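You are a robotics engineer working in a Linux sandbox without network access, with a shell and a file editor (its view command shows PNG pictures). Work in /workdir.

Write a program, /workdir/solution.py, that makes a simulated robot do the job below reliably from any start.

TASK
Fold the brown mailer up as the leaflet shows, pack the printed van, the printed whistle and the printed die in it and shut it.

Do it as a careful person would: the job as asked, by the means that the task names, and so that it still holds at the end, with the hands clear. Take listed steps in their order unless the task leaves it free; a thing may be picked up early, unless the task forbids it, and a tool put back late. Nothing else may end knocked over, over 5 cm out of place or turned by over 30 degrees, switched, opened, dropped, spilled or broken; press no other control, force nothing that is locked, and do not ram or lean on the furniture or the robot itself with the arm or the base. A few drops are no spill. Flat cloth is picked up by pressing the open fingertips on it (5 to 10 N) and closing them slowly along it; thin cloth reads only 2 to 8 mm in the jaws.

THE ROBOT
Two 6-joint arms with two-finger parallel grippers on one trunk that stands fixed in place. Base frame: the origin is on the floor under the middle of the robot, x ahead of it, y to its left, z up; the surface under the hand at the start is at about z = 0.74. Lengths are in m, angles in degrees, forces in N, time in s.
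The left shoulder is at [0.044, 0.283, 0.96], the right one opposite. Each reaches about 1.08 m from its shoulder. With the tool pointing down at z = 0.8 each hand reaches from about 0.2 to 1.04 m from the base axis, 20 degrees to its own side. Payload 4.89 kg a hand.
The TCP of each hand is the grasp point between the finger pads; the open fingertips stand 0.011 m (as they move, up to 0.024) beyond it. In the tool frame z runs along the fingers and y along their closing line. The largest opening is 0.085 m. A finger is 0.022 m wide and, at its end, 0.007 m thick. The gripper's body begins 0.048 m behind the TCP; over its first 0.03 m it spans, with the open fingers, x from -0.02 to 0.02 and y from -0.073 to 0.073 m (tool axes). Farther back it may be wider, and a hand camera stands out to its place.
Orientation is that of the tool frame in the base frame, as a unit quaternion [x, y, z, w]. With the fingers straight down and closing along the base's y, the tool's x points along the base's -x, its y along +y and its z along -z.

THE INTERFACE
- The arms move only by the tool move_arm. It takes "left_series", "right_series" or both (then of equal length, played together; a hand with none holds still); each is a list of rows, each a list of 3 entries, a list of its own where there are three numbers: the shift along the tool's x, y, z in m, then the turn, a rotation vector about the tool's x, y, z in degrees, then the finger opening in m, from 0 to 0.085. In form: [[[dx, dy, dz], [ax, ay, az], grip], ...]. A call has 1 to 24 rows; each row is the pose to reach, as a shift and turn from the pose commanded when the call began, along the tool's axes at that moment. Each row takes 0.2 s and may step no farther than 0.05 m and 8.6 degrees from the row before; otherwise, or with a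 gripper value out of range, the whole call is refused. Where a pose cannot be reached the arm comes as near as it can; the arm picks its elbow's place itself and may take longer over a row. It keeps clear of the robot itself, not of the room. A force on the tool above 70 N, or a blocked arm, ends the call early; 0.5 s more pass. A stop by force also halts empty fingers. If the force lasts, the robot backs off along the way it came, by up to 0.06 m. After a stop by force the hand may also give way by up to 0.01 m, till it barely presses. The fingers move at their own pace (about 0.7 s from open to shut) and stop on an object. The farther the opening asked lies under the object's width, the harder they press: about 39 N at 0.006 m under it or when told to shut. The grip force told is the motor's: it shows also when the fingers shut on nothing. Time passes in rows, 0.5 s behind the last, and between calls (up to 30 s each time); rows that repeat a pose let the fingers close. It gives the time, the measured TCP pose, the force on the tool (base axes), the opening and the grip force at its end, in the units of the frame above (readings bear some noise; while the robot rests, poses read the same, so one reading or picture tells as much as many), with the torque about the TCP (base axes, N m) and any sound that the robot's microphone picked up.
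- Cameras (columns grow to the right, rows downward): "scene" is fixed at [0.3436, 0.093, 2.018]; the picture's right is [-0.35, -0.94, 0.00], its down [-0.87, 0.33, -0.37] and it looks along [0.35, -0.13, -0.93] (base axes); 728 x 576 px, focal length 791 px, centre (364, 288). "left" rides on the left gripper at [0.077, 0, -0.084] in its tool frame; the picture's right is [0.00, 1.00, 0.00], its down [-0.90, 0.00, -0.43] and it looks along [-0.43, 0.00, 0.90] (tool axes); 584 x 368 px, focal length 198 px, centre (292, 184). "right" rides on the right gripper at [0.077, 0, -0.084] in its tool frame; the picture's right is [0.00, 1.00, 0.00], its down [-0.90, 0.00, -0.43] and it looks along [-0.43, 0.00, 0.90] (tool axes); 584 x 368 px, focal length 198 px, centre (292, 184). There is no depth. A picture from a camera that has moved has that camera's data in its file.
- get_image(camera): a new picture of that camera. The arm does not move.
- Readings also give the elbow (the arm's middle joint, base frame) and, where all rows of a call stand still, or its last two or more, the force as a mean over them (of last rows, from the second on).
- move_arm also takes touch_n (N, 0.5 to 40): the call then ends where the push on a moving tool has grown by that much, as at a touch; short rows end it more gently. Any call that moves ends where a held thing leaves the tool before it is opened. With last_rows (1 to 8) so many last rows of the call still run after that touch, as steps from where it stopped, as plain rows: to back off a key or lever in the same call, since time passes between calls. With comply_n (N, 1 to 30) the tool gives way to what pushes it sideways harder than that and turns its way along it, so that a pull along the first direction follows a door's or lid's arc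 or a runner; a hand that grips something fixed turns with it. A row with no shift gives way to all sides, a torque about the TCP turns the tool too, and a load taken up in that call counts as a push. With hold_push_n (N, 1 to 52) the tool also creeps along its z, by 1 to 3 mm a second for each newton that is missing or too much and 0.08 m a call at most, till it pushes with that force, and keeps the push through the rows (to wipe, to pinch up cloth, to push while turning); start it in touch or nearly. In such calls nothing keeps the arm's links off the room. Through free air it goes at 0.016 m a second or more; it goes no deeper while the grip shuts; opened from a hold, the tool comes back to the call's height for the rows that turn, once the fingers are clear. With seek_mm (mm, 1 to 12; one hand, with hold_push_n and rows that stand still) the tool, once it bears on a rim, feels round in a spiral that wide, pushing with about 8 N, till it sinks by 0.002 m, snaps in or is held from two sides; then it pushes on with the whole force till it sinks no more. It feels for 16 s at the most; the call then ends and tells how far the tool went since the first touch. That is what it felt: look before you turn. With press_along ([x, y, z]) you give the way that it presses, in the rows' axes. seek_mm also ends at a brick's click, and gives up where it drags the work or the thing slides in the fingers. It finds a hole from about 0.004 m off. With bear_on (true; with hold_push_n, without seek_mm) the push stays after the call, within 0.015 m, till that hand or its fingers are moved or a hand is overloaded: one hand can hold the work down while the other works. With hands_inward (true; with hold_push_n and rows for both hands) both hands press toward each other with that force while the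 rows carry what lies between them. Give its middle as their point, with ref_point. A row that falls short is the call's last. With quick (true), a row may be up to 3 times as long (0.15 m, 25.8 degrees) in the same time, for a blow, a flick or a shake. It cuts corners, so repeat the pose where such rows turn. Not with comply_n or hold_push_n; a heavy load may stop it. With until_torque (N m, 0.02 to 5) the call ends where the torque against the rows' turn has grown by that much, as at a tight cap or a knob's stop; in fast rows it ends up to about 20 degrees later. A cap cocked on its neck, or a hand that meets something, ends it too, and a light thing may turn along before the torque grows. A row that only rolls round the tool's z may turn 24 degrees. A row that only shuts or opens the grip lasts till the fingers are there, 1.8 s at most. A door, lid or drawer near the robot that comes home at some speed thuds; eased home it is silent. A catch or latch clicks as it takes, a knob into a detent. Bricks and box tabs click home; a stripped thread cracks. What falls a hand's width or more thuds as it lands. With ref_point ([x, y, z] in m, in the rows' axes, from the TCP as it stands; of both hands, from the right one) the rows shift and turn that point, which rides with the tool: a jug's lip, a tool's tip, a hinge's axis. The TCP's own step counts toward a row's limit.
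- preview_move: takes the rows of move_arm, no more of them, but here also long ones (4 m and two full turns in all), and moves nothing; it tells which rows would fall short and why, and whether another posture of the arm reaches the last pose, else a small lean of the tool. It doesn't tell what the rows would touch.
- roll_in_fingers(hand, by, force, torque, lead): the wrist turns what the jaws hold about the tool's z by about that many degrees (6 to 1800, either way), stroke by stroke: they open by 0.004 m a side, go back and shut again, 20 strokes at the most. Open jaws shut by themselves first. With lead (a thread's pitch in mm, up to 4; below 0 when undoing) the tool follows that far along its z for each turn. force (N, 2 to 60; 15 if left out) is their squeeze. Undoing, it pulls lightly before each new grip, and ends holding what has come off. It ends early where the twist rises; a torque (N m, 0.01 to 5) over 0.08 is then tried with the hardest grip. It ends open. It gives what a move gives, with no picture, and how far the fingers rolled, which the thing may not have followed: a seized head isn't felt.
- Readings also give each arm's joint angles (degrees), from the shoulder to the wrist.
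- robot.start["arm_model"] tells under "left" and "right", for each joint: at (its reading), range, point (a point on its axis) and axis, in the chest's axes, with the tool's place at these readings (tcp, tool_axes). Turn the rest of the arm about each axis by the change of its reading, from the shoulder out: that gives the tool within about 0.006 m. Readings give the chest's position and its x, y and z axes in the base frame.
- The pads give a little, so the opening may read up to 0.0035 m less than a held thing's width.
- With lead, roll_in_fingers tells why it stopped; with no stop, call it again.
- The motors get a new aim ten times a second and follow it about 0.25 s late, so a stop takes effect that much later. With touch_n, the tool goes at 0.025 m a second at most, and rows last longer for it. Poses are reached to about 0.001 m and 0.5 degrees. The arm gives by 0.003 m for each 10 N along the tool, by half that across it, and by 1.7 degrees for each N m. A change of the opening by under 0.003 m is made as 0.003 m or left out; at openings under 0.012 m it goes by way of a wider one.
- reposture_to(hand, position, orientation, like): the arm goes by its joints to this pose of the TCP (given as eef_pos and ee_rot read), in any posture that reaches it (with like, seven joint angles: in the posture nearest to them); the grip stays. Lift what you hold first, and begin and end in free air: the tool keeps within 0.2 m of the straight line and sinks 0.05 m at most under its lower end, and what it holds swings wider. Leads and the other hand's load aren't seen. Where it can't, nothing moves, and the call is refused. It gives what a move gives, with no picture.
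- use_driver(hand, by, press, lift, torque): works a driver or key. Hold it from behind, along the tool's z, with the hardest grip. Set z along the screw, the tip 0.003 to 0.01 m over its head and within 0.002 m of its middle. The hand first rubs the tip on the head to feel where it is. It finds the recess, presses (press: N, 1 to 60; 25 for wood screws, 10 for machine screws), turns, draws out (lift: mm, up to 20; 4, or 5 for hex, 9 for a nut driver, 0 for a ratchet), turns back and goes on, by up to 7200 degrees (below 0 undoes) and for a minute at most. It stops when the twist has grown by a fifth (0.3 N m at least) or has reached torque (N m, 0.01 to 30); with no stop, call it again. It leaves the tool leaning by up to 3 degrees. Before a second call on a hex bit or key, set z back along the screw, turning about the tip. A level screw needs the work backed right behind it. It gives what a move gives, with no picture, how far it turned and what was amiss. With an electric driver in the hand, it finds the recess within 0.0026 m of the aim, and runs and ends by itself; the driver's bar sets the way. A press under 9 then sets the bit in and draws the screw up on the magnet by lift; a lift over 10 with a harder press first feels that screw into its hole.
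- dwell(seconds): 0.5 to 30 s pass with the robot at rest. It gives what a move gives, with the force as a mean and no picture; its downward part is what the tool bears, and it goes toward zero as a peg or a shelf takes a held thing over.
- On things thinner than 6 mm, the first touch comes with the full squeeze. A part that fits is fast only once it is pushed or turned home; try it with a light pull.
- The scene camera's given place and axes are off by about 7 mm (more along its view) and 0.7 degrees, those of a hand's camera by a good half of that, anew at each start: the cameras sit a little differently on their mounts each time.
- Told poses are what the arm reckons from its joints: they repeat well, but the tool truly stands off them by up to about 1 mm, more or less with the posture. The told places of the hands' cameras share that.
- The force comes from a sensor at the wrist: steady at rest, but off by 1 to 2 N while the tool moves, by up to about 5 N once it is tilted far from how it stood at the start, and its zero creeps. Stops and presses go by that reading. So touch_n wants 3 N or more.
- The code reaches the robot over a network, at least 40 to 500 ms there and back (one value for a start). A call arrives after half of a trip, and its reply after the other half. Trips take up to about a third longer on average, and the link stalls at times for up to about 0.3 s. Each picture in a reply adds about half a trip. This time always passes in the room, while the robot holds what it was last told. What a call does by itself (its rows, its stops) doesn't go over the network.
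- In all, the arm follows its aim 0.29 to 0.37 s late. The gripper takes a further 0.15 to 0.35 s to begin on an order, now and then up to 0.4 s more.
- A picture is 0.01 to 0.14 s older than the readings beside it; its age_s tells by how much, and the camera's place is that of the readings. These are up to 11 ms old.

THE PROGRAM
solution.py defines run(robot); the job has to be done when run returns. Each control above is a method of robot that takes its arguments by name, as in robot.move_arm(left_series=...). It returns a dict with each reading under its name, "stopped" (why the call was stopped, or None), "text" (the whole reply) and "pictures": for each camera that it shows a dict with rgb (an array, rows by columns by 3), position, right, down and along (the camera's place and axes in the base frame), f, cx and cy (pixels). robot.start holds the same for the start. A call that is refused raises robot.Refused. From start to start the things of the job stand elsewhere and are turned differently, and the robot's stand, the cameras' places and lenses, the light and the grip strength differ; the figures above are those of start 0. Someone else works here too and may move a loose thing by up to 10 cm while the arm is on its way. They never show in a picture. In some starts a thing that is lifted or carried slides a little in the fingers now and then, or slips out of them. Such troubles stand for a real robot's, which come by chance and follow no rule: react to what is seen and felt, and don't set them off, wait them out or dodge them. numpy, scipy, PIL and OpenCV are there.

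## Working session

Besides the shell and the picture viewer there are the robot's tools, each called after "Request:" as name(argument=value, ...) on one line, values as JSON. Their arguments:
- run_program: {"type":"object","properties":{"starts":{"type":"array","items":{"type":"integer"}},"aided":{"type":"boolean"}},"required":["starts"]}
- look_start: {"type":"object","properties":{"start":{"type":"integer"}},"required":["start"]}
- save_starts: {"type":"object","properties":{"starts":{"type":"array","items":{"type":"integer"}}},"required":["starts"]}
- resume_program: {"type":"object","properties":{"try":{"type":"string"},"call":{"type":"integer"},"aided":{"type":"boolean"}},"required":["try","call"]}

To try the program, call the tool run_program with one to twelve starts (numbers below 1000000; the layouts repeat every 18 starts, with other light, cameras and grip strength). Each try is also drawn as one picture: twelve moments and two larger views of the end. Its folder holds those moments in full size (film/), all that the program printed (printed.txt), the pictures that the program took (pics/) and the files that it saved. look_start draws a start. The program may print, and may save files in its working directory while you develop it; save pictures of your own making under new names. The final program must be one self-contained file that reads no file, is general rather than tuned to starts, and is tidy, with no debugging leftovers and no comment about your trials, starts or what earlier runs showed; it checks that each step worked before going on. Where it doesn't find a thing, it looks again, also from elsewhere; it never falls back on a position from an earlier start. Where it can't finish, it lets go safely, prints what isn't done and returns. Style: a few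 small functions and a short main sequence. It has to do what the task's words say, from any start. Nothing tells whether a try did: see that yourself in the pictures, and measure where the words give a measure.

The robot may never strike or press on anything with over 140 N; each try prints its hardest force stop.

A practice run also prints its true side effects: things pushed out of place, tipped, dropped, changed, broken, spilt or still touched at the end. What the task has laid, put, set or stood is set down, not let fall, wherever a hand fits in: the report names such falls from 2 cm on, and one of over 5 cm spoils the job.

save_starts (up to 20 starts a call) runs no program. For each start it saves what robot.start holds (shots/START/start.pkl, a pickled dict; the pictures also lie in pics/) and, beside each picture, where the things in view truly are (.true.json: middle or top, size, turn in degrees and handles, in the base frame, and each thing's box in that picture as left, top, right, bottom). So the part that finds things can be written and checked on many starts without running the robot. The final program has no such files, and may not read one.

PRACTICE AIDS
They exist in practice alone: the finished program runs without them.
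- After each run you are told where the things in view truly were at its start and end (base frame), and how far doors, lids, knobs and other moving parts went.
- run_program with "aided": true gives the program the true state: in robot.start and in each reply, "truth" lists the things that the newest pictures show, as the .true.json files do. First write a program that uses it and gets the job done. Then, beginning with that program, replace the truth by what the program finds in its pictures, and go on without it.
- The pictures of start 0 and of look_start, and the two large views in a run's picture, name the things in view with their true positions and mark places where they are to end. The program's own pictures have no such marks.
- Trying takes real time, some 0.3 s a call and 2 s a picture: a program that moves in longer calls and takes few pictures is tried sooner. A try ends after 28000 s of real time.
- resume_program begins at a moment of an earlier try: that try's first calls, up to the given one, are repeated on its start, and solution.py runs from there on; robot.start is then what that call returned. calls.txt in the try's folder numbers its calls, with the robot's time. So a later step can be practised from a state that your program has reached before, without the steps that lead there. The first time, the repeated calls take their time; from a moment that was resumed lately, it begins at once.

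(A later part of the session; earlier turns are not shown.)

```bash
cd /workdir && python dev/sum.py 48
```

```text
048_start108 NOT DONE slides 3 parks 1 grips 1 rolls 1 clicks 0 again ['raising the back wall', 'rolling the right wall over', 'rolling the right wall over'] min fit 0.79
     TROUBLE 92 the right hand found nothing to press on
     TROUBLE 247 stopped in row 20 (left hand): the force on the tool passed its limit at 70 N (the readings are from after the stop); the commanded pose is now the measured one
     TROUBLE 270 the right hand found nothing to press on
     TROUBLE 294 the right hand found nothing to press on
     FAILED 300 rolling the right wall over did not work
      bw=82? fw=82? lbe=87? lfe=92 l=-6? rbe=86 rfe=88 riw=69 row=50 rwt=41 tf=-1? | 9 658 -1 tilt 0 mmanded pose is now the measured one
Trouble in rolling the right wall over: the right hand found nothing to press on
Trouble in rolling the right wall over: the right hand found nothing to press on
Not done: folding the mailer up, packing it, shutting it (rolling the right wall over did not work).
048_start110 NOT DONE slides 3 parks 1 grips 1 rolls 2 clicks 0 again ['rolling the right wall over', 'rolling the right wall over'] min fit 0.83
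     TROUBLE 218 stopped in row 4 (left hand): the force on the tool passed its limit at 70 N (the readings are from after the stop); the commanded pose is now the measured one
     TROUBLE 242 the right hand found nothing to press on
     TROUBLE 267 the right hand found nothing to press on
     FAILED 273 rolling the right wall over did not work
      bw=81? fw=81? lbe=86 lfe=90 l=-6? rbe=87? rfe=87 riw=70 row=50 rwt=37 tf=-1? | 20 660 -3 tilt 0 mmanded pose is now the measured one
Trouble in rolling the right wall over: the right hand found nothing to press on
Trouble in rolling the right wall over: the right hand found nothing to press on
Not done: folding the mailer up, packing it, shutting it (rolling the right wall over did not work).
048_start113 NOT DONE slides 5 parks 3 grips 3 rolls 0 clicks 0 again [] min fit 9
         114 ['heard: thud']
     FAILED 127 the flat mailer was not found
       | -169 276 -10 tilt 157 Not done: folding the mailer up, packing it, shutting it (the flat mailer was not found).
048_start117 NOT DONE slides 5 parks 2 grips 2 rolls 3 clicks 0 again ['rolling the right wall over', 'rolling the right wall over'] min fit 0.85
     TROUBLE 286 the right hand found nothing under it
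     TROUBLE 310 the right hand found nothing to press on
     TROUBLE 335 the right hand found nothing to press on
     FAILED 341 rolling the right wall over did not work
      bw=82? fw=82? lbe=88 lfe=91 l=-5? rbe=90? rfe=92 riw=69 row=50 rwt=42 tf=-1? | 22 658 -2 tilt 0 he right hand found nothing under it
Trouble in rolling the right wall over: the right hand found nothing to press on
Trouble in rolling the right wall over: the right hand found nothing to press on
Not done: folding the mailer up, packing it, shutting it (rolling the right wall over did not work).
```

```bash
cd /workdir && for r in 108 110 117; do echo "#### $r"; sed -n '/== squaring/,/TROUBLE/p' runs/048_start$r/log.txt | sed -E 's/ (lbe|lfe|l|tf)=[-0-9?]+//g' | cut -c1-150; done
```

```text
#### 108
== squaring the walls
[198] hold l [ -4. 642.   5. -14.  -1.] e=[0.3 0.1 7.4] F=[-1. -4. 18.] w=0.0 
   fits [np.float64(0.9), np.float64(0.9), np.float64(0.9)]
[206] t=411.3 SEEN [ 15.  646.2] 0.3 m=1.00 b=81 t=-0 rbe=94 f=86 rfe=89
     true bw=66? fw=74? rbe=90? rfe=93 | 15 646 0 tilt 0
== rolling the right wall over
[211] hold l [ -5. 644.   5. -14.  -1.] e=[0.3 0.2 7.9] F=[-1. -5. 18.] w=0.0 
[220] raised r [207. 625.  47.  -0.  -0.] e=[2.1 0.3 2.4] F=[ 6. -2.  5.] w=0.0 
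      bw=80 fw=83 rbe=90 rfe=93 riw=42 rwt=13 | 15 647 0 tilt 0
[224] back r [200. 637.  75.  25.   0.] e=[-0.   0.1 -0.1] F=[-0.  0. -0.] w=0.0 
      bw=80 fw=83 rbe=90 rfe=93 riw=19 row=44 rwt=3 | 15 647 0 tilt 0
[227] rolled r [ 93. 641.  21.   0.   0.] e=[-0.5  0.2 -0.3] F=[-2. -0. -1.] w=23.6 
      bw=80 fw=82 rbe=89 rfe=90 riw=97 row=89 rwt=68 | 15 647 0 tilt 0
[230] pinched r [ 95. 641.  23.   0.  -0.] e=[ 0.1  0.2 -0.7] F=[ 0.  2. -0.] w=9.2 
      bw=80 fw=82 rbe=90 rfe=90 riw=112 row=90 rwt=68 | 15 647 0 tilt 0
[232] wiped r [ 95. 641.  23.   0.  -0.] e=[ 0.   0.4 15.1] F=[ 4. -7. 32.] w=9.2 
      bw=81 fw=82 rbe=90 rfe=90 riw=112 row=90 rwt=69 | 15 647 0 tilt 0
[238] pressed r [ 93. 640.  62.   0.   0.] e=[-1.  -0.1  9.2] F=[-0. -6. 19.] w=0.0 
      bw=81 fw=82 rbe=91 rfe=89 riw=76 row=49 rwt=43 | 15 647 0 tilt 0
[241] pressed r [ 93. 640.  61.   0.   0.] e=[-1.   0.   8.7] F=[-0. -6. 19.] w=0.0 
      bw=82 fw=82 rbe=92 rfe=90 riw=76 row=49 rwt=43 | 15 647 0 tilt 0
TROUBLE 247 stopped in row 20 (left hand): the force on the tool passed its limit at 70 N (the readings are from after the stop); the commanded pose i
#### 110
== squaring the walls
[162] hold l [  1. 650.   4. -14.  -1.] e=[-0.3  0.1  8.4] F=[-2. -4. 19.] w=0.0 
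   fits [np.float64(0.87), np.float64(0.87), np.float64(0.87)]
[170] t=333.5 SEEN [ 20.8 651.9] -1.0 m=1.00 b=80 t=0 rbe=94 f=85 rfe=89
     true bw=64? fw=73? rbe=90 rfe=91 | 22 651 -1 tilt 0
== rolling the right wall over
[175] hold l [  0. 649.   5. -14.  -1.] e=[-0.   0.1  8.5] F=[-1. -4. 17.] w=0.0 
[183] raised r [213. 626.  47.  -0.   0.] e=[ 1.3 -0.1  2.2] F=[ 6. -2.  5.] w=0.0 
      bw=79 fw=82 rbe=90 rfe=91 riw=42 rwt=12 | 21 652 -1 tilt 0
[187] back r [205. 638.  75.  25.  -1.] e=[-0.7 -0.3  0.4] F=[-1. -1.  1.] w=0.0 
      bw=79 fw=82 rbe=90 rfe=91 riw=19 row=45 rwt=1 | 21 652 -1 tilt 0
[190] rolled r [ 98. 645.  21.  -0.  -0.] e=[-0.9  0.5 -0.2] F=[-2. -0. -0.] w=21.1 
      bw=79 fw=81 rbe=89 rfe=89 riw=98 row=89 rwt=67 | 22 652 -1 tilt 0
[193] pinched r [101. 645.  23.  -0.  -0.] e=[ 0.7  0.1 -0.8] F=[ 5. -1.  0.] w=9.2 
      bw=80 fw=81 rbe=90 rfe=90 riw=115 row=90 rwt=65 | 22 652 -1 tilt 0
[195] wiped r [101. 646.  18.  -0.  -1.] e=[ 0.5  1.8 10.1] F=[ 6. -4. 21.] w=9.2 
      bw=80 fw=81 rbe=90 rfe=90 riw=115 row=90 rwt=65 | 21 652 -1 tilt 0
[201] pressed r [ 98. 644.  62.   0.  -0.] e=[-1.5  0.   8.9] F=[-1. -6. 19.] w=0.0 
      bw=81 fw=81 rbe=93 rfe=91 riw=78 row=50 rwt=41 | 22 652 -1 tilt 0
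[204] pressed r [ 98. 644.  61.   0.  -0.] e=[-1.5  0.   8.5] F=[-1. -6. 18.] w=0.0 
      bw=81 fw=81 rbe=93 rfe=92 riw=78 row=50 rwt=41 | 22 653 -1 tilt 0
[209] rolled r [103. 646.  23.   1.  -0.] e=[4.1 1.4 2.4] F=[18. -1.  8.] w=42.5 
      bw=81 fw=81 low=1 rbe=90 rfe=90 riw=112 row=90 rwt=68 | 14 654 -1 tilt 0
[212] pinched r [103. 645.  24.   1.  -0.] e=[2.4 0.8 0.1] F=[11.  0.  2.] w=42.2 
      bw=81 fw=81 low=1 rbe=90 rfe=90 riw=119 row=90 rwt=61 | 14 653 -1 tilt 0
[214] wiped r [102. 645.  11.   1.  -0.] e=[1.3 0.9 2.5] F=[ 7. -1.  7.] w=44.5 
      bw=81 fw=81 low=1 rbe=90 rfe=90 riw=112 row=90 rwt=68 | 14 653 -1 tilt 0
TROUBLE 218 stopped in row 4 (left hand): the force on the tool passed its limit at 70 N (the readings are from after the stop); the commanded pose is
#### 117
== squaring the walls
[209] hold l [  3. 649.   5. -14.  -0.] e=[0.3 0.1 7.4] F=[-1. -3. 16.] w=0.0 
   fits [np.float64(0.88), np.float64(0.88), np.float64(0.88)]
[217] t=445.6 SEEN [ 22.6 651.4] -1.5 m=1.00 b=81 t=0 rbe=96 f=85 rfe=88
     true bw=66? fw=73? rbe=91 rfe=92 | 23 650 -1 tilt 0
== rolling the right wall over
[222] hold l [  2. 649.   5. -14.  -1.] e=[ 0.  -0.1  8.4] F=[-2. -3. 17.] w=0.0 
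[230] raised r [214. 624.  48.  -0.   0.] e=[1.5 0.3 2.6] F=[ 6. -1.  5.] w=0.0 
      bw=80 fw=83 rbe=91 rfe=92 riw=44 rwt=11 | 23 650 -1 tilt 0
[234] back r [206. 637.  74.  25.  -1.] e=[-0.8  0.3 -0.6] F=[-0. -0. -1.] w=0.0 
      bw=79 fw=83 rbe=91 rfe=92 riw=22 row=44 rwt=1 | 23 650 -1 tilt 0
[237] rolled r [100. 643.  20.  -0.  -0.] e=[-0.2 -0.2 -0.6] F=[-2.  0. -0.] w=22.5 
      bw=80 fw=83 rbe=89 rfe=90 riw=98 row=89 rwt=68 | 23 651 -1 tilt 0
[240] pinched r [103. 643.  23.  -0.  -0.] e=[ 0.3 -0.3 -0.7] F=[ 2. -1. -0.] w=9.2 
      bw=80 fw=83 rbe=90 rfe=90 riw=114 row=90 rwt=66 | 23 651 -1 tilt 0
[242] wiped r [103. 645.  18.  -0.  -0.] e=[ 0.5  1.2 10.2] F=[ 4. -4. 22.] w=9.2 
      bw=81 fw=83 rbe=90 rfe=90 riw=113 row=90 rwt=67 | 23 651 -1 tilt 0
[248] pressed r [101. 643.  62.   0.  -0.] e=[-1.3 -0.2  8.8] F=[-2. -3. 18.] w=0.0 
      bw=81 fw=83 rbe=92 rfe=89 riw=76 row=50 rwt=43 | 23 651 -1 tilt 0
[251] pressed r [100. 643.  62.   0.  -0.] e=[-1.5 -0.4  8.7] F=[-1. -6. 18.] w=0.0 
      bw=82 fw=83 rbe=93 rfe=90 riw=77 row=50 rwt=43 | 23 651 -1 tilt 0
[256] rolled r [100. 643.  20.  -0.  -0.] e=[-0.  -0.3 -0.7] F=[-1.  0. -1.] w=23.5 
      bw=82 fw=83 rbe=89 rfe=89 riw=105 row=89 rwt=61 | 24 651 -1 tilt 0
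[259] pinched r [103. 643.  23.  -0.  -0.] e=[ 0.7 -0.2 -0.8] F=[ 2.  1. -0.] w=9.2 
      bw=82 fw=83 rbe=90 rfe=90 riw=118 row=90 rwt=61 | 24 651 -1 tilt 0
[261] wiped r [103. 645.  17.  -0.  -0.] e=[0.8 1.2 8.6] F=[ 4. -2. 18.] w=9.2 
      bw=82 fw=83 rbe=90 rfe=90 riw=115 row=90 rwt=65 | 23 651 -1 tilt 0
[267] pressed r [101. 643.  62.   0.  -0.] e=[-1.4 -0.1  9. ] F=[-1. -4. 19.] w=0.0 
      bw=82 fw=83 rbe=92 rfe=91 riw=78 row=50 rwt=42 | 24 651 -1 tilt 0
[270] pressed r [101. 643.  61.   0.  -0.] e=[-1.4 -0.6  8.7] F=[-1. -5. 18.] w=0.0 
      bw=82 fw=83 rbe=93 rfe=92 riw=78 row=50 rwt=42 | 24 651 -1 tilt 0
[275] rolled r [ 99. 645.  28.   0.  -0.] e=[-1.2  1.8  6.9] F=[ 1.  2. 14.] w=34.9 
      bw=82 fw=82 low=1 rbe=94 rfe=94 riw=90 row=91 rwt=77 | 23 652 -1 tilt 0
[278] pinched r [101. 645.  28.   0.  -0.] e=[-1.4  1.5  3.9] F=[-3.  2.  8.] w=35.3 
      bw=82 fw=82 low=1 rbe=90 rfe=90 riw=93 row=89 rwt=77 | 23 652 -1 tilt 0
[280] wiped r [100. 645.  22.   0.  -0.] e=[-2.5  1.7 14. ] F=[-2. -3. 29.] w=35.3 
      bw=82 fw=82 low=1 rbe=90 rfe=90 riw=93 row=89 rwt=77 | 23 652 -1 tilt 0
   resumed after stopped in row 3 (right hand): the held thing left the tool;
TROUBLE 286 the right hand found nothing under it
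```

```bash
cd /workdir && cut -c1-150 runs/048_start113/log.txt | grep -v "over \|pressing" | head -70; sed -n '/calib\|errors/,/== raising the front/p' runs/048_start108/log.txt | cut -c1-170
```

```text
[4] t=2.6 SEEN [-65.1 797.1] -92.6 m=0.75 
     true  | -61 797 -93 tilt 0
park van [284. 799.   0.] [368 772   0]
[13] gripped r [283. 802.   7.  -0. -12.] e=[ 0.1  0.1 -0.5] F=[ 0.  0. -0.] w=27.1 
[14] carried r [368. 772.  20.  -0. -12.] e=[ 0.3 -0.2  0.3] F=[0. 1. 0.] w=27.1 
[15] down r [368. 772.   6.  -0. -12.] e=[0. 0. 0.] F=[1. 1. 1.] w=27.1 stopped in row 1 (right hand): the force
[21] t=31.5 SEEN [-65.5 797.4] -92.6 m=0.77 
     true  | -61 797 -93 tilt 0
park whistle [227. 883.   0.] [296 944   0]
[32] gripped r [175. 951.   8.  -0. -12.] e=[-1.  -1.2  0.9] F=[1. 0. 1.] w=22.8 
[33] carried r [237. 947.  50.   0. -12.] e=[0. 0. 0.] F=[0. 0. 0.] w=12.0 stopped in row 5 (right hand): the held 
[38] t=59.3 SEEN [-65.  796.8] -92.7 m=0.76 
     true  | -61 797 -93 tilt 0
park whistle [137. 935.   0.] [288 952   0]
[47] gripped r [143. 924.   7.   0. -12.] e=[-0.6  0.4  0.2] F=[ 1.  0. -0.] w=22.3 
[48] carried r [287. 952.  20.  -0. -12.] e=[-0.6  0.3  0.2] F=[1. 1. 0.] w=22.3 
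[49] down r [288. 953.   7.   0. -12.] e=[0. 0. 0.] F=[1. 0. 1.] w=22.3 stopped in row 1 (right hand): the force
[55] t=90.7 SEEN [-64.1 798.2] -92.6 m=0.76 
     true  | -60 798 -92 tilt 0
[58] t=96.2 SEEN [-63.4 800.8] -92.6 m=0.68 
     true  | -60 798 -92 tilt 0
[65] slid r [137. 717.   3.  -0.   0.] e=[ 1.  -0.2  4.6] F=[ 4. -0.  8.] w=0.0 
[65] slid l [-96. 607.   2.   0.  -0.] e=[-0.3  2.2  4.3] F=[-1.  4. 10.] w=0.0 
[70] t=129.2 SEEN [ -8.6 682.4] -27.0 m=0.84 
     true  | -5 684 -27 tilt 0
[73] t=134.0 SEEN [ -8.9 684. ] -27.1 m=0.68 
     true  | -5 684 -27 tilt 0
[78] slid r [140. 645.   2.   0.   0.] e=[-0.5 -0.4  4.5] F=[-0. -3.  7.] w=0.0 
[78] slid l [-100.  647.    2.   -0.   -0.] e=[0.1 2.4 4.4] F=[0. 4. 9.] w=0.0 
[83] t=152.4 SEEN [ 15.  660.8] -8.2 m=0.85 
     true  | 18 663 -8 tilt 0
[86] t=156.7 SEEN [ 15.3 661.6] -8.2 m=0.67 
     true  | 18 663 -8 tilt 0
[90] slid r [140. 642.   2.   0.   0.] e=[-0.3 -0.9  4.4] F=[-1. -2.  8.] w=0.0 
[90] slid l [-100.  646.    2.    0.   -1.] e=[0.2 3.1 4.1] F=[-2.  4.  9.] w=0.0 
[95] t=169.9 SEEN [ 18.5 649.5] -2.6 m=0.88 
     true  | 22 651 -3 tilt 0
[98] t=174.2 SEEN [ 18.9 650.2] -2.5 m=0.65 
     true  | 22 651 -3 tilt 0
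[102] slid r [140. 601.   3.  -0.   0.] e=[-0.5 -0.6  4.7] F=[-0. -2.  7.] w=0.0 
[102] slid l [-100.  604.    2.    0.   -0.] e=[-0.2  2.5  4.3] F=[1. 4. 9.] w=0.0 
[107] t=188.9 SEEN [ 18.6 608.2] 0.2 m=0.89 
     true  | 23 609 0 tilt 0
[110] t=193.2 SEEN [ 18.6 608.6] 0.2 m=0.67 
     true  | 23 609 0 tilt 0
    114 ['heard: thud']
[114] slid r [140. 561.  -0.   0.   0.] e=[-0.  -0.3  1.8] F=[1. 0. 0.] w=0.0 
[114] slid l [-100.  561.   -2.    0.   -0.] e=[ 0.5 -0.   0.3] F=[0. 0. 0.] w=0.0 
[119] t=208.0 SEEN [  -6.4 1056.1] 31.4 m=0.24 
     true  | -169 275 -10 tilt 157
[123] t=211.7 SEEN [ -24.7 1077.1] 29.6 m=0.14 
     true  | -169 276 -10 tilt 157
[127] t=215.4 SEEN [ -57.5 1199.1] 151.3 m=0.19 
     true  | -169 276 -10 tilt 157
FAILED 127 the flat mailer was not found
   errors {'scene': [-0.41, 0.75, 12.98, -0.15, -0.09, -0.2], 'left': [1.21, 3.65, -0.57, -0.16, -0.0, 0.06], 'right': [7.76, -1.28, 2.41, 0.13, 0.06, 0.25]}
== raising the back wall
[70] hold l [ 31. 618.  12. -20. -53.] e=[-0.3 -0.1 10. ] F=[-1. -2. 23.] w=0.0 
[77] raised r [ 43. 891.  86.  -0. -11.] e=[ 0.1  0.4 -0.2] F=[-0.  0.  0.] w=0.0 
      lwt=1? tf=1 | 16 647 1 tilt 0
[80] up r [ 46. 692. 106.   0.   0.] e=[1.  0.4 0.8] F=[ 0. -0. -0.] w=0.0 
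      lwt=1 tf=1? | 16 647 1 tilt 0
[82] root r [ 45. 772.   2.   0.   0.] e=[ 0.6 -0.3  2.2] F=[ 1. -1.  4.] w=0.0 
      lwt=1? tf=1 | 16 647 1 tilt 0
TROUBLE 92 the right hand found nothing to press on
   fits [np.float64(0.56), np.float64(0.7), np.float64(0.86)]
[99] t=164.0 SEEN [ 14.7 643.8] 0.3 m=1.00 
     true lwt=1 tf=1? | 15 645 0 tilt 0
== raising the back wall
[104] hold l [ 30. 616.  12. -20. -53.] e=[-0.  -0.4  9.3] F=[-0.  2. 21.] w=0.0 
[111] raised r [ 44. 891.  89.  -0. -11.] e=[0.7 2.9 2.9] F=[-1.  8.  3.] w=0.0 
      bw=4 lwt=1? l=27 tf=9 | 15 645 0 tilt 0
[114] up r [ 45. 690. 104.   0.  -0.] e=[ 0.4  1.1 -0.5] F=[-1.  1.  2.] w=0.0 
      bw=6 lwt=1? l=121 tf=3 | 16 644 0 tilt 0
[116] root r [ 44. 771.  -1.   0.  -0.] e=[-0.   0.6 -0.7] F=[-1.  1.  1.] w=0.0 
      bw=2 lwt=1? l=109 tf=1 | 16 644 0 tilt 0
[123] 90 r [ 45. 705.  42.   0.  -0.] e=[0.1 2.8 0.4] F=[0. 4. 3.] w=0.0 
      bw=95 lwt=1? l=60 tf=1 | 16 644 0 tilt 0
[125] top r [ 45. 658.  21.  10.  -1.] e=[0.2 5.8 5.6] F=[-0. 11. 12.] w=0.0 
      bw=159 lwt=1? l=-30 rbe=-71 tf=-1 | 16 644 0 tilt 0
   fits [np.float64(0.79), np.float64(0.58), np.float64(0.51)]
[133] t=235.2 SEEN [ 15.2 643.4] -0.2 m=1.00 b=81 l=-2 t=0 rbe=-37 lbe=-36
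     true bw=159? l=-30? rbe=-35 tf=-1? | 16 644 0 tilt 0
== raising the front wall
```

```bash
cd /workdir && cat dev/tx.py; python dev/tx.py 048_start108 243 249 | cut -c1-200; python dev/tx.py 048_start110 206 219 | cut -c1-200; python dev/tx.py 048_start110 206 219 left | cut -c1-200; grep -n "" runs/048_start110/calls.txt | sed -n '255,275p' | cut -c1-150
```

```text
"""tx.py run first last [hand] : compact table of the replies"""
import sys, re, glob, numpy as np
from scipy.spatial.transform import Rotation as Rot
t = open(glob.glob(f"/workdir/runs/{sys.argv[1]}*/texts.txt")[0]).read(); np.set_printoptions(suppress=True, precision=1, linewidth=200)
for blk in re.split(r"\n(?=\d+ )", t):
    n = int(blk.split()[0])
    if not int(sys.argv[2]) <= n <= int(sys.argv[3]): continue
    g = lambda k: np.array(eval(re.search(k + r": (.*)", blk).group(1))); out = f"{n} t={g('clock')}"
    for h in sys.argv[4:] or ("left", "right"):
        R = Rot.from_quat(g(h + "_ee_rot")).as_matrix(); w = g(h + "_grip_width") * 1000; p = g(h + "_eef_pos") * 1000 + R[:, 2] * (57.15 * np.sqrt(1 - (w / 114.3 - 0.106) ** 2) - 32.6); f = g(h + "_wrist_force")
        out += f" | {h[0]} {np.array([-p[1], p[0], p[2] - 740])} F{np.array([-f[1], f[0], f[2]])} w{w:.0f}"
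    print(out, *[l[:70] for l in blk.split("\n") if "stopped" in l or "heard" in l])
243 t=483.5 | l [ -4.8 645.    5. ] F[ 0.7 -2.1 19.4] w0 | r [ 94.8 640.7  62.5] F[ 0.4 -0.4  0.2] w0
244 t=485.4 | l [ -4.8 645.    5. ] F[-0.2 -2.2 19.6] w0 | r [185.4 616.8 130.3] F[-0.   0.8 -0.5] w0
245 t=487.2 | l [ -4.8 645.    5. ] F[ 0.3 -2.3 19.3] w0 | r [185.6 641.5  53.9] F[-0.5  0.4 -0.5] w27
246 t=491.8 | l [ -7.7 645.5   5.6] F[-0.7 -2.5  6.8] w0 | r [ 95.2 642.4  32.8] F[3.5 1.1 0.1] w39 stopped in row 20 (left hand): the force on the tool passed its limit 
247 t=493.5 | l [ -6.6 645.9   4.8] F[-7.3 -0.4 19.7] w0 | r [ 96.4 642.9  32.8] F[ 2.5  1.6 -0.2] w39
248 t=496.9 | l [ -5.6 646.    5. ] F[-5.1 -0.6 19.1] w0 | r [114.6 642.5 169. ] F[ 0.5 -0.3 -0.5] w50
249 t=500.4 | l [-44.1 641.9 164.1] F[ 0.5 -0.5 -0.6] w10 | r [114.7 642.9 168.5] F[ 0.3 -0.2 -0.1] w50
206 t=400.5 | l [  0.9 650.2   4.7] F[ 0.7 -1.2 18.5] w0 | r [ 99.3 644.   62.4] F[ 0.4 -0.7  0.2] w0
207 t=402.2 | l [  0.9 650.2   4.7] F[-0.1 -1.2 18.2] w0 | r [190.1 618.7 129.9] F[-0.8  0.2  0.8] w0
208 t=404.6 | l [  1.  650.2   4.7] F[ 0.9 -1.4 18.7] w0 | r [191.2 643.1  53.3] F[-1.  -0.7  1.7] w27
209 t=409.7 | l [ -2.6 650.7   4.4] F[-8.7  0.1 19.2] w0 | r [102.8 645.8  25.2] F[18.1 -0.8  8.2] w42
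211 t=411.4 | l [ -2.7 650.7   4.4] F[-9.4 -0.8 19.7] w0 | r [103.  645.5  25.7] F[13.2 -0.5  0.8] w42
212 t=413.1 | l [ -2.8 650.7   4.4] F[-9.3 -0.8 19.5] w0 | r [103.1 645.2  26.1] F[10.8  0.5  1.8] w42
214 t=415.3 | l [ -2.7 650.7   4.4] F[-9.  -0.2 19.2] w0 | r [102.  645.3  12.8] F[ 7.  -1.   7.4] w44
216 t=421.7 | l [ -2.6 650.7   4.4] F[-8.3 -0.2 19. ] w0 | r [101.7 645.2  11.5] F[ 6.4 -0.2  6.3] w44
217 t=423.3 | l [ -0.3 649.5   5.2] F[-0.6  1.1  3.2] w0 | r [100.  644.4  66.7] F[-0.5 -0.8  0.8] w31 stopped in row 4 (left hand): the force on the tool passed its limit a
218 t=424.8 | l [ -0.3 649.5   4.6] F[-3.2 -2.4 20.5] w0 | r [ 99.8 644.2  66.8] F[-0.  -0.2  0.5] w31
219 t=432.7 | l [ -0.2 649.6   4.6] F[-2.6 -1.9 20.1] w0 | r [100.1 643.7 169.3] F[-0.3  0.3 -0.5] w42
206 t=400.5 | l [  0.9 650.2   4.7] F[ 0.7 -1.2 18.5] w0
207 t=402.2 | l [  0.9 650.2   4.7] F[-0.1 -1.2 18.2] w0
208 t=404.6 | l [  1.  650.2   4.7] F[ 0.9 -1.4 18.7] w0
209 t=409.7 | l [ -2.6 650.7   4.4] F[-8.7  0.1 19.2] w0
211 t=411.4 | l [ -2.7 650.7   4.4] F[-9.4 -0.8 19.7] w0
212 t=413.1 | l [ -2.8 650.7   4.4] F[-9.3 -0.8 19.5] w0
214 t=415.3 | l [ -2.7 650.7   4.4] F[-9.  -0.2 19.2] w0
216 t=421.7 | l [ -2.6 650.7   4.4] F[-8.3 -0.2 19. ] w0
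217 t=423.3 | l [ -0.3 649.5   5.2] F[-0.6  1.1  3.2] w0 stopped in row 4 (left hand): the force on the tool passed its limit a
218 t=424.8 | l [ -0.3 649.5   4.6] F[-3.2 -2.4 20.5] w0
219 t=432.7 | l [ -0.2 649.6   4.6] F[-2.6 -1.9 20.1] w0
255:255 498.8 s move_arm
256:256 500.4 s move_arm
257:257 501.9 s move_arm
258:258 503.4 s move_arm
259:259 504.7 s move_arm
260:260 506.1 s move_arm
261:261 507.4 s move_arm
262:262 508.7 s move_arm
263:263 510.0 s move_arm
264:264 511.3 s move_arm
265:265 512.6 s move_arm
266:266 514.0 s move_arm
267:267 515.3 s move_arm
268:268 519.2 s move_arm
269:269 522.7 s move_arm
270:270 526.7 s move_arm
271:271 526.7 s get_image
272:272 526.9 s get_image
273:273 527.0 s get_image
274:274 529.3 s get_image
275:275 529.4 s get_image
```

```bash
cd /workdir && ls && wc -l src/*.py && cat src/1_arms.py
```

```text
dev
last.sh
mk.sh
pics
runs
shots
solution.py
src
start0
tab.py
v
  219 src/1_arms.py
  222 src/2_vision.py
  211 src/3_handling.py
  281 src/4_folding.py
   76 src/5_main.py
   37 src/9_dev.py
 1046 total
"""Folds the brown mailer up, packs the van, the whistle and the die in it and shuts it.

Lengths are in mm and angles in degrees, in the table frame: x to the robot's right, y ahead, z up from the table.
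A way (waypoint) is [tip x, y, z, lean toward x, lean toward y, spin about the fingers, finger gap]. A side is 1 for
right and -1 for left. Card springs back, so each flap is folded far enough past square to come to rest upright.
"""
import re
from contextlib import suppress

import cv2
import numpy as np
from numpy.lib.stride_tricks import sliding_window_view
from scipy.ndimage import map_coordinates
from scipy.optimize import least_squares
from scipy.spatial.transform import Rotation

X, Y, Z = np.eye(3)
HANDS = {1: "right", -1: "left"}
TO_BASE = np.column_stack([-Y, X, Z])
TABLE = np.array([0, 0, 0.74])


class Failed(Exception):
    """A step did not work."""


# ---------------------------------------------------------------- geometry

def sin(angle):
    return np.sin(np.radians(angle))


def cos(angle):
    return np.cos(np.radians(angle))


def wrap(angle, period=360):
    return (angle + period / 2) % period - period / 2


def rot(vector):
    return Rotation.from_rotvec(np.array(vector, float), degrees=True).as_matrix()


def rotvec(R):
    return Rotation.from_matrix(R).as_rotvec(degrees=True)


def tool_axes(lean, spin):
    """With no lean and no spin the fingers point down and close along x, and the camera is on the robot's side."""
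    return rot([-lean[1], lean[0], 0]) @ rot(spin * Z) @ np.column_stack([-Y, -X, -Z])


def finger_length(gap):
    """How far the fingertips stand beyond the TCP."""
    return 57.15 * np.sqrt(1 - (gap / 114.3 - 0.106) ** 2) - 32.6


def tool_pose(way):
    R = tool_axes(way[3:5], way[5])
    return way[:3] - finger_length(way[6]) * R[:, 2], R


def shifted(way, shift):
    return way + np.r_[shift, 0, 0, 0, 0]


def within_reach(side, way):
    """The way, leaning back toward the robot as far as the arm's reach demands."""
    wrist_x = side * (way[0] + 275 * sin(way[3]))
    room = 965 - (430 - wrist_x) ** 2 / 1700 - 0.19 * way[2] - way[1]
    return np.r_[way[:4], min(way[4], np.degrees(np.arcsin(np.clip(room / 275, -0.6, 1)))), way[5:]]


def above_table(side, way):
    """The way, raised so that its height is that of the fingertips' lowest corner."""
    way = within_reach(side, way)
    R = tool_axes(way[3:5], way[5])
    return shifted(way, (11 * abs(R[2, 0]) + (way[6] / 2 + 4) * abs(R[2, 1])) * Z)


class Place:
    """A frame that lies on the table. With side -1 it is mirrored, so that one move serves either hand."""

    def __init__(self, x=0, y=0, turn=0, side=1):
        self.origin, self.turn, self.side = np.array([x, y, 0.0]), turn, side
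        self.R = rot(turn * Z) @ np.diag([side, 1, 1])

    def point(self, local):
        return self.origin + np.asarray(local, float) @ self.R.T

    def local(self, point):
        return (point - self.origin) @ self.R

    def seen_from(self, side):
        return Place(*self.origin[:2], self.turn, side)

    def way(self, tip, lean=(0, 0), spin=0, gap=0):
        return np.r_[self.point(tip), self.R[:2, :2] @ lean, self.side * spin + self.turn, gap]


# ---------------------------------------------------------------- the robot

class Arms:
    """Moves the hands through ways, and keeps what is known of the cameras' errors."""

    def __init__(self, robot):
        self.robot, self.reply, self.clicks = robot, robot.start, 0
        self.n, self.T = 0, {}; note(self, robot.start)  #dev
        self.aim = {side: self.measured(side, min(self.gap(side), 85)) for side in HANDS}
        self.errors = {camera: np.zeros(6) for camera in ("scene", "left", "right")}

    def read(self, side, name):
        return np.array(self.reply[f"{HANDS[side]}_{name}"])

    def force(self, side):
        return self.read(side, "wrist_force") @ TO_BASE

    def gap(self, side):
        return 1000 * self.read(side, "grip_width")

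    def measured(self, side, gap):
        R = TO_BASE.T @ Rotation.from_quat(self.read(side, "ee_rot")).as_matrix()
        tip = 1000 * (self.read(side, "eef_pos") - TABLE) @ TO_BASE + finger_length(gap) * R[:, 2]
        slant = np.hypot(*R[:2, 2]) + 1e-9
        lean = -R[:2, 2] / slant * np.degrees(np.arctan2(slant, -R[2, 2]))
        joints = self.read(side, "joint angles")
        about = side * (joints[0] - joints[-1])
        return np.r_[tip, lean, about + wrap(-rotvec(tool_axes(lean, 0).T @ R)[2] - about), gap]

    def path(self, side, ways, step):
        """The ways, with more between them so that no row is too long."""
        path, last = [], self.aim[side]
        for way in (within_reach(side, way) for way in ways):
            change = way - last
            angle = np.linalg.norm(change[3:5]) + abs(change[5])
            count = int(max((np.linalg.norm(change[:3]) + 0.45 * angle) / step, angle / 7, abs(change[6]) / 20)) + 1
            path += [last + change * (k + 1) / count for k in range(count)]
            last = way
        return path

    def rows(self, side, path):
        p0, R0 = tool_pose(self.aim[side])
        return [[((p - p0) @ R0 / 1000).tolist(), rotvec(R0.T @ R).tolist(), float(np.clip(way[6], 0, 85)) / 1000]
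                for way, (p, R) in zip(path, map(tool_pose, path))]

    def move(self, ways, step=35, rest=0, carrying=False, **options):
        """Moves hands together, each through its ways. True if a touch, or losing the load, ended the move."""
        paths = {side: self.path(side, ways[side], step) for side in ways}
        count = max(map(len, paths.values())) + rest
        paths = {side: (path + path[-1:] * count)[:count] for side, path in paths.items()}
        for first in range(0, count, 24):
            parts = {side: path[first:first + 24] for side, path in paths.items()}
            series = {f"{HANDS[side]}_series": self.rows(side, part) for side, part in parts.items()}
            try:
                self.reply = self.robot.move_arm(**series, **options)
            except self.robot.Refused as refusal:
                raise Failed(f"a move was refused: {refusal}") from refusal
            self.n += 1; text(self)  #dev
            self.clicks += len(re.findall("heard:.*click", self.reply["text"]))
            stopped, short = self.reply["stopped"], "short by" in self.reply["text"]
            for side, part in parts.items():
                self.aim[side] = self.measured(side, part[-1][6]) if stopped or short else part[-1]
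            if stopped:
                self.keep_pressing(HANDS.keys() - parts.keys())
            if stopped and "left the tool" in stopped and not carrying:
                done = first + int(re.search(r"row (\d+)", stopped).group(1))
                log("   resumed after", stopped[:60])  #dev
                return self.move({side: path[max(0, done - 2):] for side, path in paths.items()}, step, **options)
            if stopped and ("left the tool" in stopped or "touch_n" in options):
                return True
            if stopped or short:
                raise Failed(stopped or "a pose is out of reach")
        return False

    def keep_pressing(self, sides):
        """A stop slackens the idle hand as well; this takes it back to its aim."""
        for side in sides:
            aim, self.aim[side] = self.aim[side], self.measured(side, self.aim[side][6])
            if np.linalg.norm(aim[:3] - self.aim[side][:3]) > 2:
                self.go(side, aim, step=4, rest=1)

    def go(self, side, *ways, **options):
        return self.move({side: ways}, **options)

    def shift(self, side, shift, **options):
        return self.go(side, shifted(self.aim[side], shift), **options)

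    def touch(self, side, depth, **options):
        if not self.shift(side, -depth * Z, touch_n=4, **options):
            raise Failed(f"the {HANDS[side]} hand found nothing under it")

    def press(self, side, direction, force, zero):
        """Goes on along a direction, in small steps, till the hand presses with that force."""
        for _ in range(9):
            missing = force + (self.force(side) - zero) @ direction
            log("   missing", round(missing, 1), np.round(self.force(side) - zero, 1), np.round(self.measured(side, 0)[:3], 1))  #dev2
            if missing < 1.5:
                return self.aim[side]
            self.shift(side, 0.33 * missing * direction, rest=2)
        raise Failed(f"the {HANDS[side]} hand found nothing to press on")

    def hold(self, side, force):
        """Bears down on what lies under the fingertips, till the hand is moved again."""
        zero = self.force(side)
        self.touch(side, 25)
        self.press(side, -Z, force, zero)

    def withdraw(self):
        """Lets go and draws both hands straight back from whatever they were doing."""
        for side in HANDS:
            with suppress(Failed):
                way = self.measured(side, min(self.gap(side) + 10, 85))
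                self.go(side, way, way, shifted(way, -max(90, 170 - way[2]) * tool_pose(way)[1][:, 2]), step=15)

    def views(self, *cameras):
        return [View(camera, self.robot.get_image(camera=camera)["pictures"][camera], self.errors[camera])
                for camera in cameras]
```

```bash
cd /workdir && cat src/2_vision.py
```

```text
# ---------------------------------------------------------------- the mailer's shape

def symmetric(half):
    return np.array(half + [(-x, y) for x, y in half[::-1]])


def pair(name, parent, x, outline):
    return {(name, side): ((parent, side) if parent in ("outer", "top") else parent, side * x * X, -side * Y,
                           np.array(outline) * (side, 1)) for side in HANDS}


# Each panel of the flat blank, from the middle of its floor with the lid toward +y:
# the panel that it hangs on, a point on that crease, the crease's axis, and its outline.
PANELS = {
    "floor": (None, 0 * X, X, symmetric([(83.3, -51.5), (83.3, 51.5)])),
    "front": ("floor", -51.5 * Y, -X, symmetric([(80, -108.5), (80, -51.5)])),
    "back": ("floor", 51.5 * Y, X, symmetric([(80, 51.5), (80, 109.5)])),
    "lid": ("back", 109.5 * Y, X, symmetric([(72, 109.5), (72, 209)])),
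    "tuck": ("lid", 209 * Y, X, symmetric([(67, 209), (67, 245), (61.5, 255.5), (50, 260.5)])),
    **pair("front ear", "front", 80, [(80, -54.5), (127, -55.5), (127, -91), (101, -105), (80, -107)]),
    **pair("back ear", "back", 80, [(80, 54.5), (127, 55.5), (127, 92), (101, 106), (80, 108)]),
    **pair("outer", "floor", 83.3, [(83.3, -53), (141.3, -53), (141.3, 53), (83.3, 53)]),
    **pair("top", "outer", 141.3, [(141.3, -51), (148.1, -51), (148.1, 51), (141.3, 51)]),
    **pair("inner", "top", 148.1, [(148.1, -49), (204.5, -46), (204.5, 46), (148.1, 49)]),
    **pair("wing", "lid", 72, [(72, 111.5), (85, 116), (100, 128), (120, 153), (120, 186), (72, 202)]),
}


def panel_corners(folds):
    """The corners of both faces of each panel, for the given angles of the creases."""
    frames, corners = {None: (np.eye(3), 1.5 * Z)}, []
    for name, (parent, point, axis, outline) in PANELS.items():
        (R0, t0), R = frames[parent], rot(axis * folds.get(name, 0))
        R, t = frames[name] = R0 @ R, t0 + R0 @ (point - R @ point)
        corners.append(np.array([(x, y, z) for z in (-1.5, 1.5) for x, y in outline]) @ R.T + t)
    return corners


# ---------------------------------------------------------------- seeing

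CELL = 4
MAP = np.stack(np.broadcast_arrays(np.arange(-560, 640, CELL), np.arange(280, 1360, CELL)[:, None], 0), -1)
CAMERA_SPREAD = np.array([5, 5, 9, 0.6, 0.6, 0.6])
# For each item: its strongest colour channel, by how much that leads, and its length, width and height.
ITEMS = {"van": (2, 0.15, (53, 23, 20)), "whistle": (0, 0.7, (59, 22, 17)), "die": (1, 0.12, (20, 20, 20))}


class View:
    """One picture. Its error is how the camera truly sits on its mount: a shift and a turn in the camera's axes."""

    def __init__(self, camera, picture, error):
        self.camera, self.error, self.f = camera, error, picture["f"]
        self.eye = 1000 * (np.array(picture["position"]) - TABLE) @ TO_BASE
        self.axes = TO_BASE.T @ np.column_stack([picture[axis] for axis in ("right", "down", "along")])
        self.centre = np.array([picture["cx"], picture["cy"]]) - 0.5
        self.logs = np.log(cv2.GaussianBlur(np.float32(picture["rgb"]), (0, 0), 0.7) + 8)
        self.brown = self.logs @ np.float32([2, -1, -1])

    def pixels(self, points):
        seen = ((points - self.eye) @ self.axes - self.error[:3]) @ rot(self.error[3:])
        return self.centre + self.f * seen[..., :2] / np.maximum(seen[..., 2:], 20)

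    def points(self, pixels, height):
        eye = self.eye + self.axes @ self.error[:3]
        rays = np.c_[(pixels - self.centre) / self.f, np.ones(len(pixels))] @ (self.axes @ rot(self.error[3:])).T
        return eye + rays * (height - eye[2]) / np.minimum(rays[:, 2:], -0.01)


def sample(image, pixels):
    return map_coordinates(image, [pixels[..., 1], pixels[..., 0]], order=1, cval=np.nan)


def cells(points):
    return np.int32(np.round((points - MAP[0, 0])[..., :2] / CELL))


def covered(panels):
    """The cells of the table's map that lie under the given panels."""
    mask = np.zeros(MAP.shape[:2], np.uint8)
    for corners in panels:
        cv2.fillConvexPoly(mask, cv2.convexHull(cells(corners)), 1)
    return mask


def table_edge(view):
    """How far ahead the table begins: where the dark floor gives way to it."""
    ahead = np.arange(450.0, 760)
    light = sample(view.logs[..., 1], view.pixels(np.stack(np.broadcast_arrays(MAP[0, 60:220, 0], ahead[:, None], 0), -1)))
    rise = np.clip(np.nan_to_num(light[6:] - light[:-6]), -1, 1).mean(1)
    if rise.max() < 0.1:
        raise Failed("the table's edge is not to be seen")
    return ahead[3 + np.convolve(rise, np.ones(5), "same").argmax()]


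def search_mailer(view, folds, turns):
    """The rough place of the mailer: where its shape is brownest against a rim round it."""
    brown = sample(view.brown, view.pixels(MAP))
    brown = np.float32(np.clip(np.nan_to_num(brown - np.nanmedian(brown[80:200, 80:250])), -0.1, 0.6))
    found, panels = [], panel_corners(folds)
    for turn in turns:
        trial = Place(*MAP[100, 140, :2], turn)
        shape = covered(view.points(view.pixels(trial.point(corners)), 0) for corners in panels)[20:181, 60:221]
        rim = cv2.dilate(shape, np.ones((11, 11))) - shape
        kernel = np.float32(shape / shape.sum() - rim / rim.sum())
        _, score, _, (column, row) = cv2.minMaxLoc(cv2.filter2D(brown, -1, kernel, borderType=cv2.BORDER_CONSTANT))
        found.append((score, *MAP[row, column, :2], turn))
    return Place(*max(found)[1:])


def silhouette(view, panels):
    """Spots along the outline that the panels show in a view: weights on the corners, pixels and outward normals."""
    cover, spots, first = np.zeros(view.brown.shape, np.float32), [], 0
    corners = np.vstack(panels)
    pixels = view.pixels(corners)
    for panel in panels:
        hull = first + cv2.convexHull(np.float32(pixels[first:first + len(panel)]), returnPoints=False)[:, 0]
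        cv2.fillConvexPoly(cover, np.int32(pixels[hull] * 8), 1, shift=3)
        for a, b in zip(hull, np.roll(hull, -1)):
            edge, count = pixels[b] - pixels[a], int(np.linalg.norm(corners[b] - corners[a]) / 6)
            for share in (np.arange(count) + 0.5) / max(count, 1):
                weights = np.zeros(len(corners))
                weights[[a, b]] = 1 - share, share
                spots.append((weights, np.array([edge[1], -edge[0]]) / (np.linalg.norm(edge) + 1e-9)))
        first += len(panel)
    weights, normals = map(np.array, zip(*spots))
    pixels = view.pixels(weights @ corners)
    free = (sample(cover, pixels + 3 * normals) == 0) & (sample(cover, pixels + 5 * normals) == 0)
    return weights[free], pixels[free], normals[free]


def card_edges(view, pixels, normals, search):
    """How far out along each normal the brown of the card ends; nan where no such edge shows."""
    steps = np.arange(-search - 2, search + 2.1, 0.5)
    profiles = sample(view.brown, pixels[:, None] + steps[:, None] * normals[:, None])
    drop = np.nan_to_num(sliding_window_view(profiles, 9, axis=1) @ np.array([1, 2, 2, 1, 0, -1, -2, -2, -1]) / 6)
    best = np.clip(drop.argmax(1), 1, drop.shape[1] - 2)
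    before, peak, after = (drop[np.arange(len(drop)), best + k] for k in (-1, 0, 1))
    offset = steps[best + 4] + 0.25 * (after - before) / np.maximum(2 * peak - before - after, 1e-6)
    return np.where((peak > 0.12) & (peak >= np.maximum(before, after)), offset, np.nan)


def fit_mailer(views, box, folds, loose=(), calibrate=False):
    """Fits the mailer's place, its loose creases and, if asked, the cameras' errors to the outlines in the views.

    Returns the place, the creases' angles and the share of the outline that was found where the fit has it.
    """
    errors = {view.camera: view.error for view in views} if calibrate else {}
    known = np.r_[box.origin[:2], box.turn, [folds[name] for name in loose]]
    prior = np.r_[known, np.zeros(6 * len(errors))]
    spread = np.concatenate([[100] * 3, [15] * len(loose)] + [CAMERA_SPREAD * (1 if c == "scene" else 0.6) for c in errors])

    def panels(x):
        for error, value in zip(errors.values(), x[len(known):].reshape(-1, 6)):
            error[:] = value
        return [Place(*x[:3]).point(corners) for corners in panel_corners({**folds, **dict(zip(loose, x[3:]))})]

    def misses(x):
        corners = np.vstack(panels(x))
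        return np.concatenate([((view.pixels(weights @ corners) - pixels) * normals).sum(1) - found
                               for view, (weights, pixels, normals), found in zip(views, spots, edges)])

    def costs(x):
        miss = np.nan_to_num(misses(x)) / (search / 4)
        return np.r_[search / 6 * np.sign(miss) * np.sqrt(np.log1p(miss ** 2)), (x - prior) / spread]

    x = np.concatenate([known, *errors.values()])
    for search in (14, 9, 6, 4, 3):
        spots = [silhouette(view, panels(x)) for view in views]
        edges = [card_edges(view, pixels, normals, search) for view, (_, pixels, normals) in zip(views, spots)]
        x = least_squares(costs, x, x_scale=np.minimum(spread, 3), max_nfev=8).x
    match = np.mean(np.abs(np.nan_to_num(misses(x), nan=9)) < 2)
    fit_mailer.last = spots, misses(x)  #dev
    return Place(x[0], x[1], wrap(x[2])), {**folds, **dict(zip(loose, x[3:]))}, match


def recognise(views, box, states):
    """The mailer's place and creases, starting from each of the states in turn; the first is the likeliest."""
    for guess in (lambda folds: box, lambda folds: search_mailer(views[0], folds, box.turn + np.arange(-45, 46, 5))):
        fits = [fit_mailer(views, guess(folds), folds, list(folds)) for folds in states]
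        best = np.argmax([match + 0.03 * (k == 0) for k, (_, _, match) in enumerate(fits)])
        log("   fits", [round(f[2], 2) for f in fits])  #dev
        if fits[best][2] > 0.7:
            return fits[best][:2]
    return None


def item_blobs(view, name):
    channel, lead, _ = ITEMS[name]
    mask = np.uint8(view.logs[..., channel] - np.delete(view.logs, channel, 2).max(2) > lead)
    mask = cv2.morphologyEx(mask, cv2.MORPH_CLOSE, np.ones((3, 3)))
    return [blob for blob in cv2.findContours(mask, cv2.RETR_EXTERNAL, cv2.CHAIN_APPROX_NONE)[0] if cv2.contourArea(blob) > 25]


def lies_inside(views, box, name):
    """Whether a view shows the item between the mailer's walls."""
    spots = [box.local(view.points(blob[:, 0], 15)).mean(0) for view in views for blob in item_blobs(view, name)]
    log("   inside?", name, [s[:2].round().tolist() for s in spots if abs(s[0]) < 120 and abs(s[1]) < 90])  #dev
    return any(abs(x) < 70 and abs(y) < 48 for x, y, _ in spots)


def find_item(view, name):
    """The item's place, with y along its length, and the point to grip it by; None if the view does not show it."""
    (length, width, height), found = ITEMS[name][2], []
    for blob in item_blobs(view, name):
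        foot, top = (cv2.convexHull(np.float32(view.points(blob[:, 0], z)[:, :2])) for z in (3, height - 3))
        area, footprint = cv2.intersectConvexConvex(foot, top)
        if area > 100:
            (x, y), sides, turn = cv2.minAreaRect(footprint)
            miss = abs(max(sides) - length) + abs(min(sides) - width)
            if miss < 16 and -450 < x < 560 and 500 < y < 1150:
                turn = wrap(turn + 90 * (sides[0] > sides[1]), 180 if length > width else 90)
                found.append((miss, Place(x, y, turn), blob))
    if not found:
        return None
    _, place, blob = min(found, key=lambda entry: entry[0])
    find_item.last = _  #dev
    filled = cv2.drawContours(np.zeros(view.brown.shape, np.uint8), [blob], 0, 1, -1)
    bulk = cv2.moments(cv2.distanceTransform(filled, cv2.DIST_L2, 5) ** 3)
    thickest = view.points(np.array([[bulk["m10"], bulk["m01"]]]) / bulk["m00"], height / 2)[0]
    return place, place.point(place.local(thickest) * Y)
```

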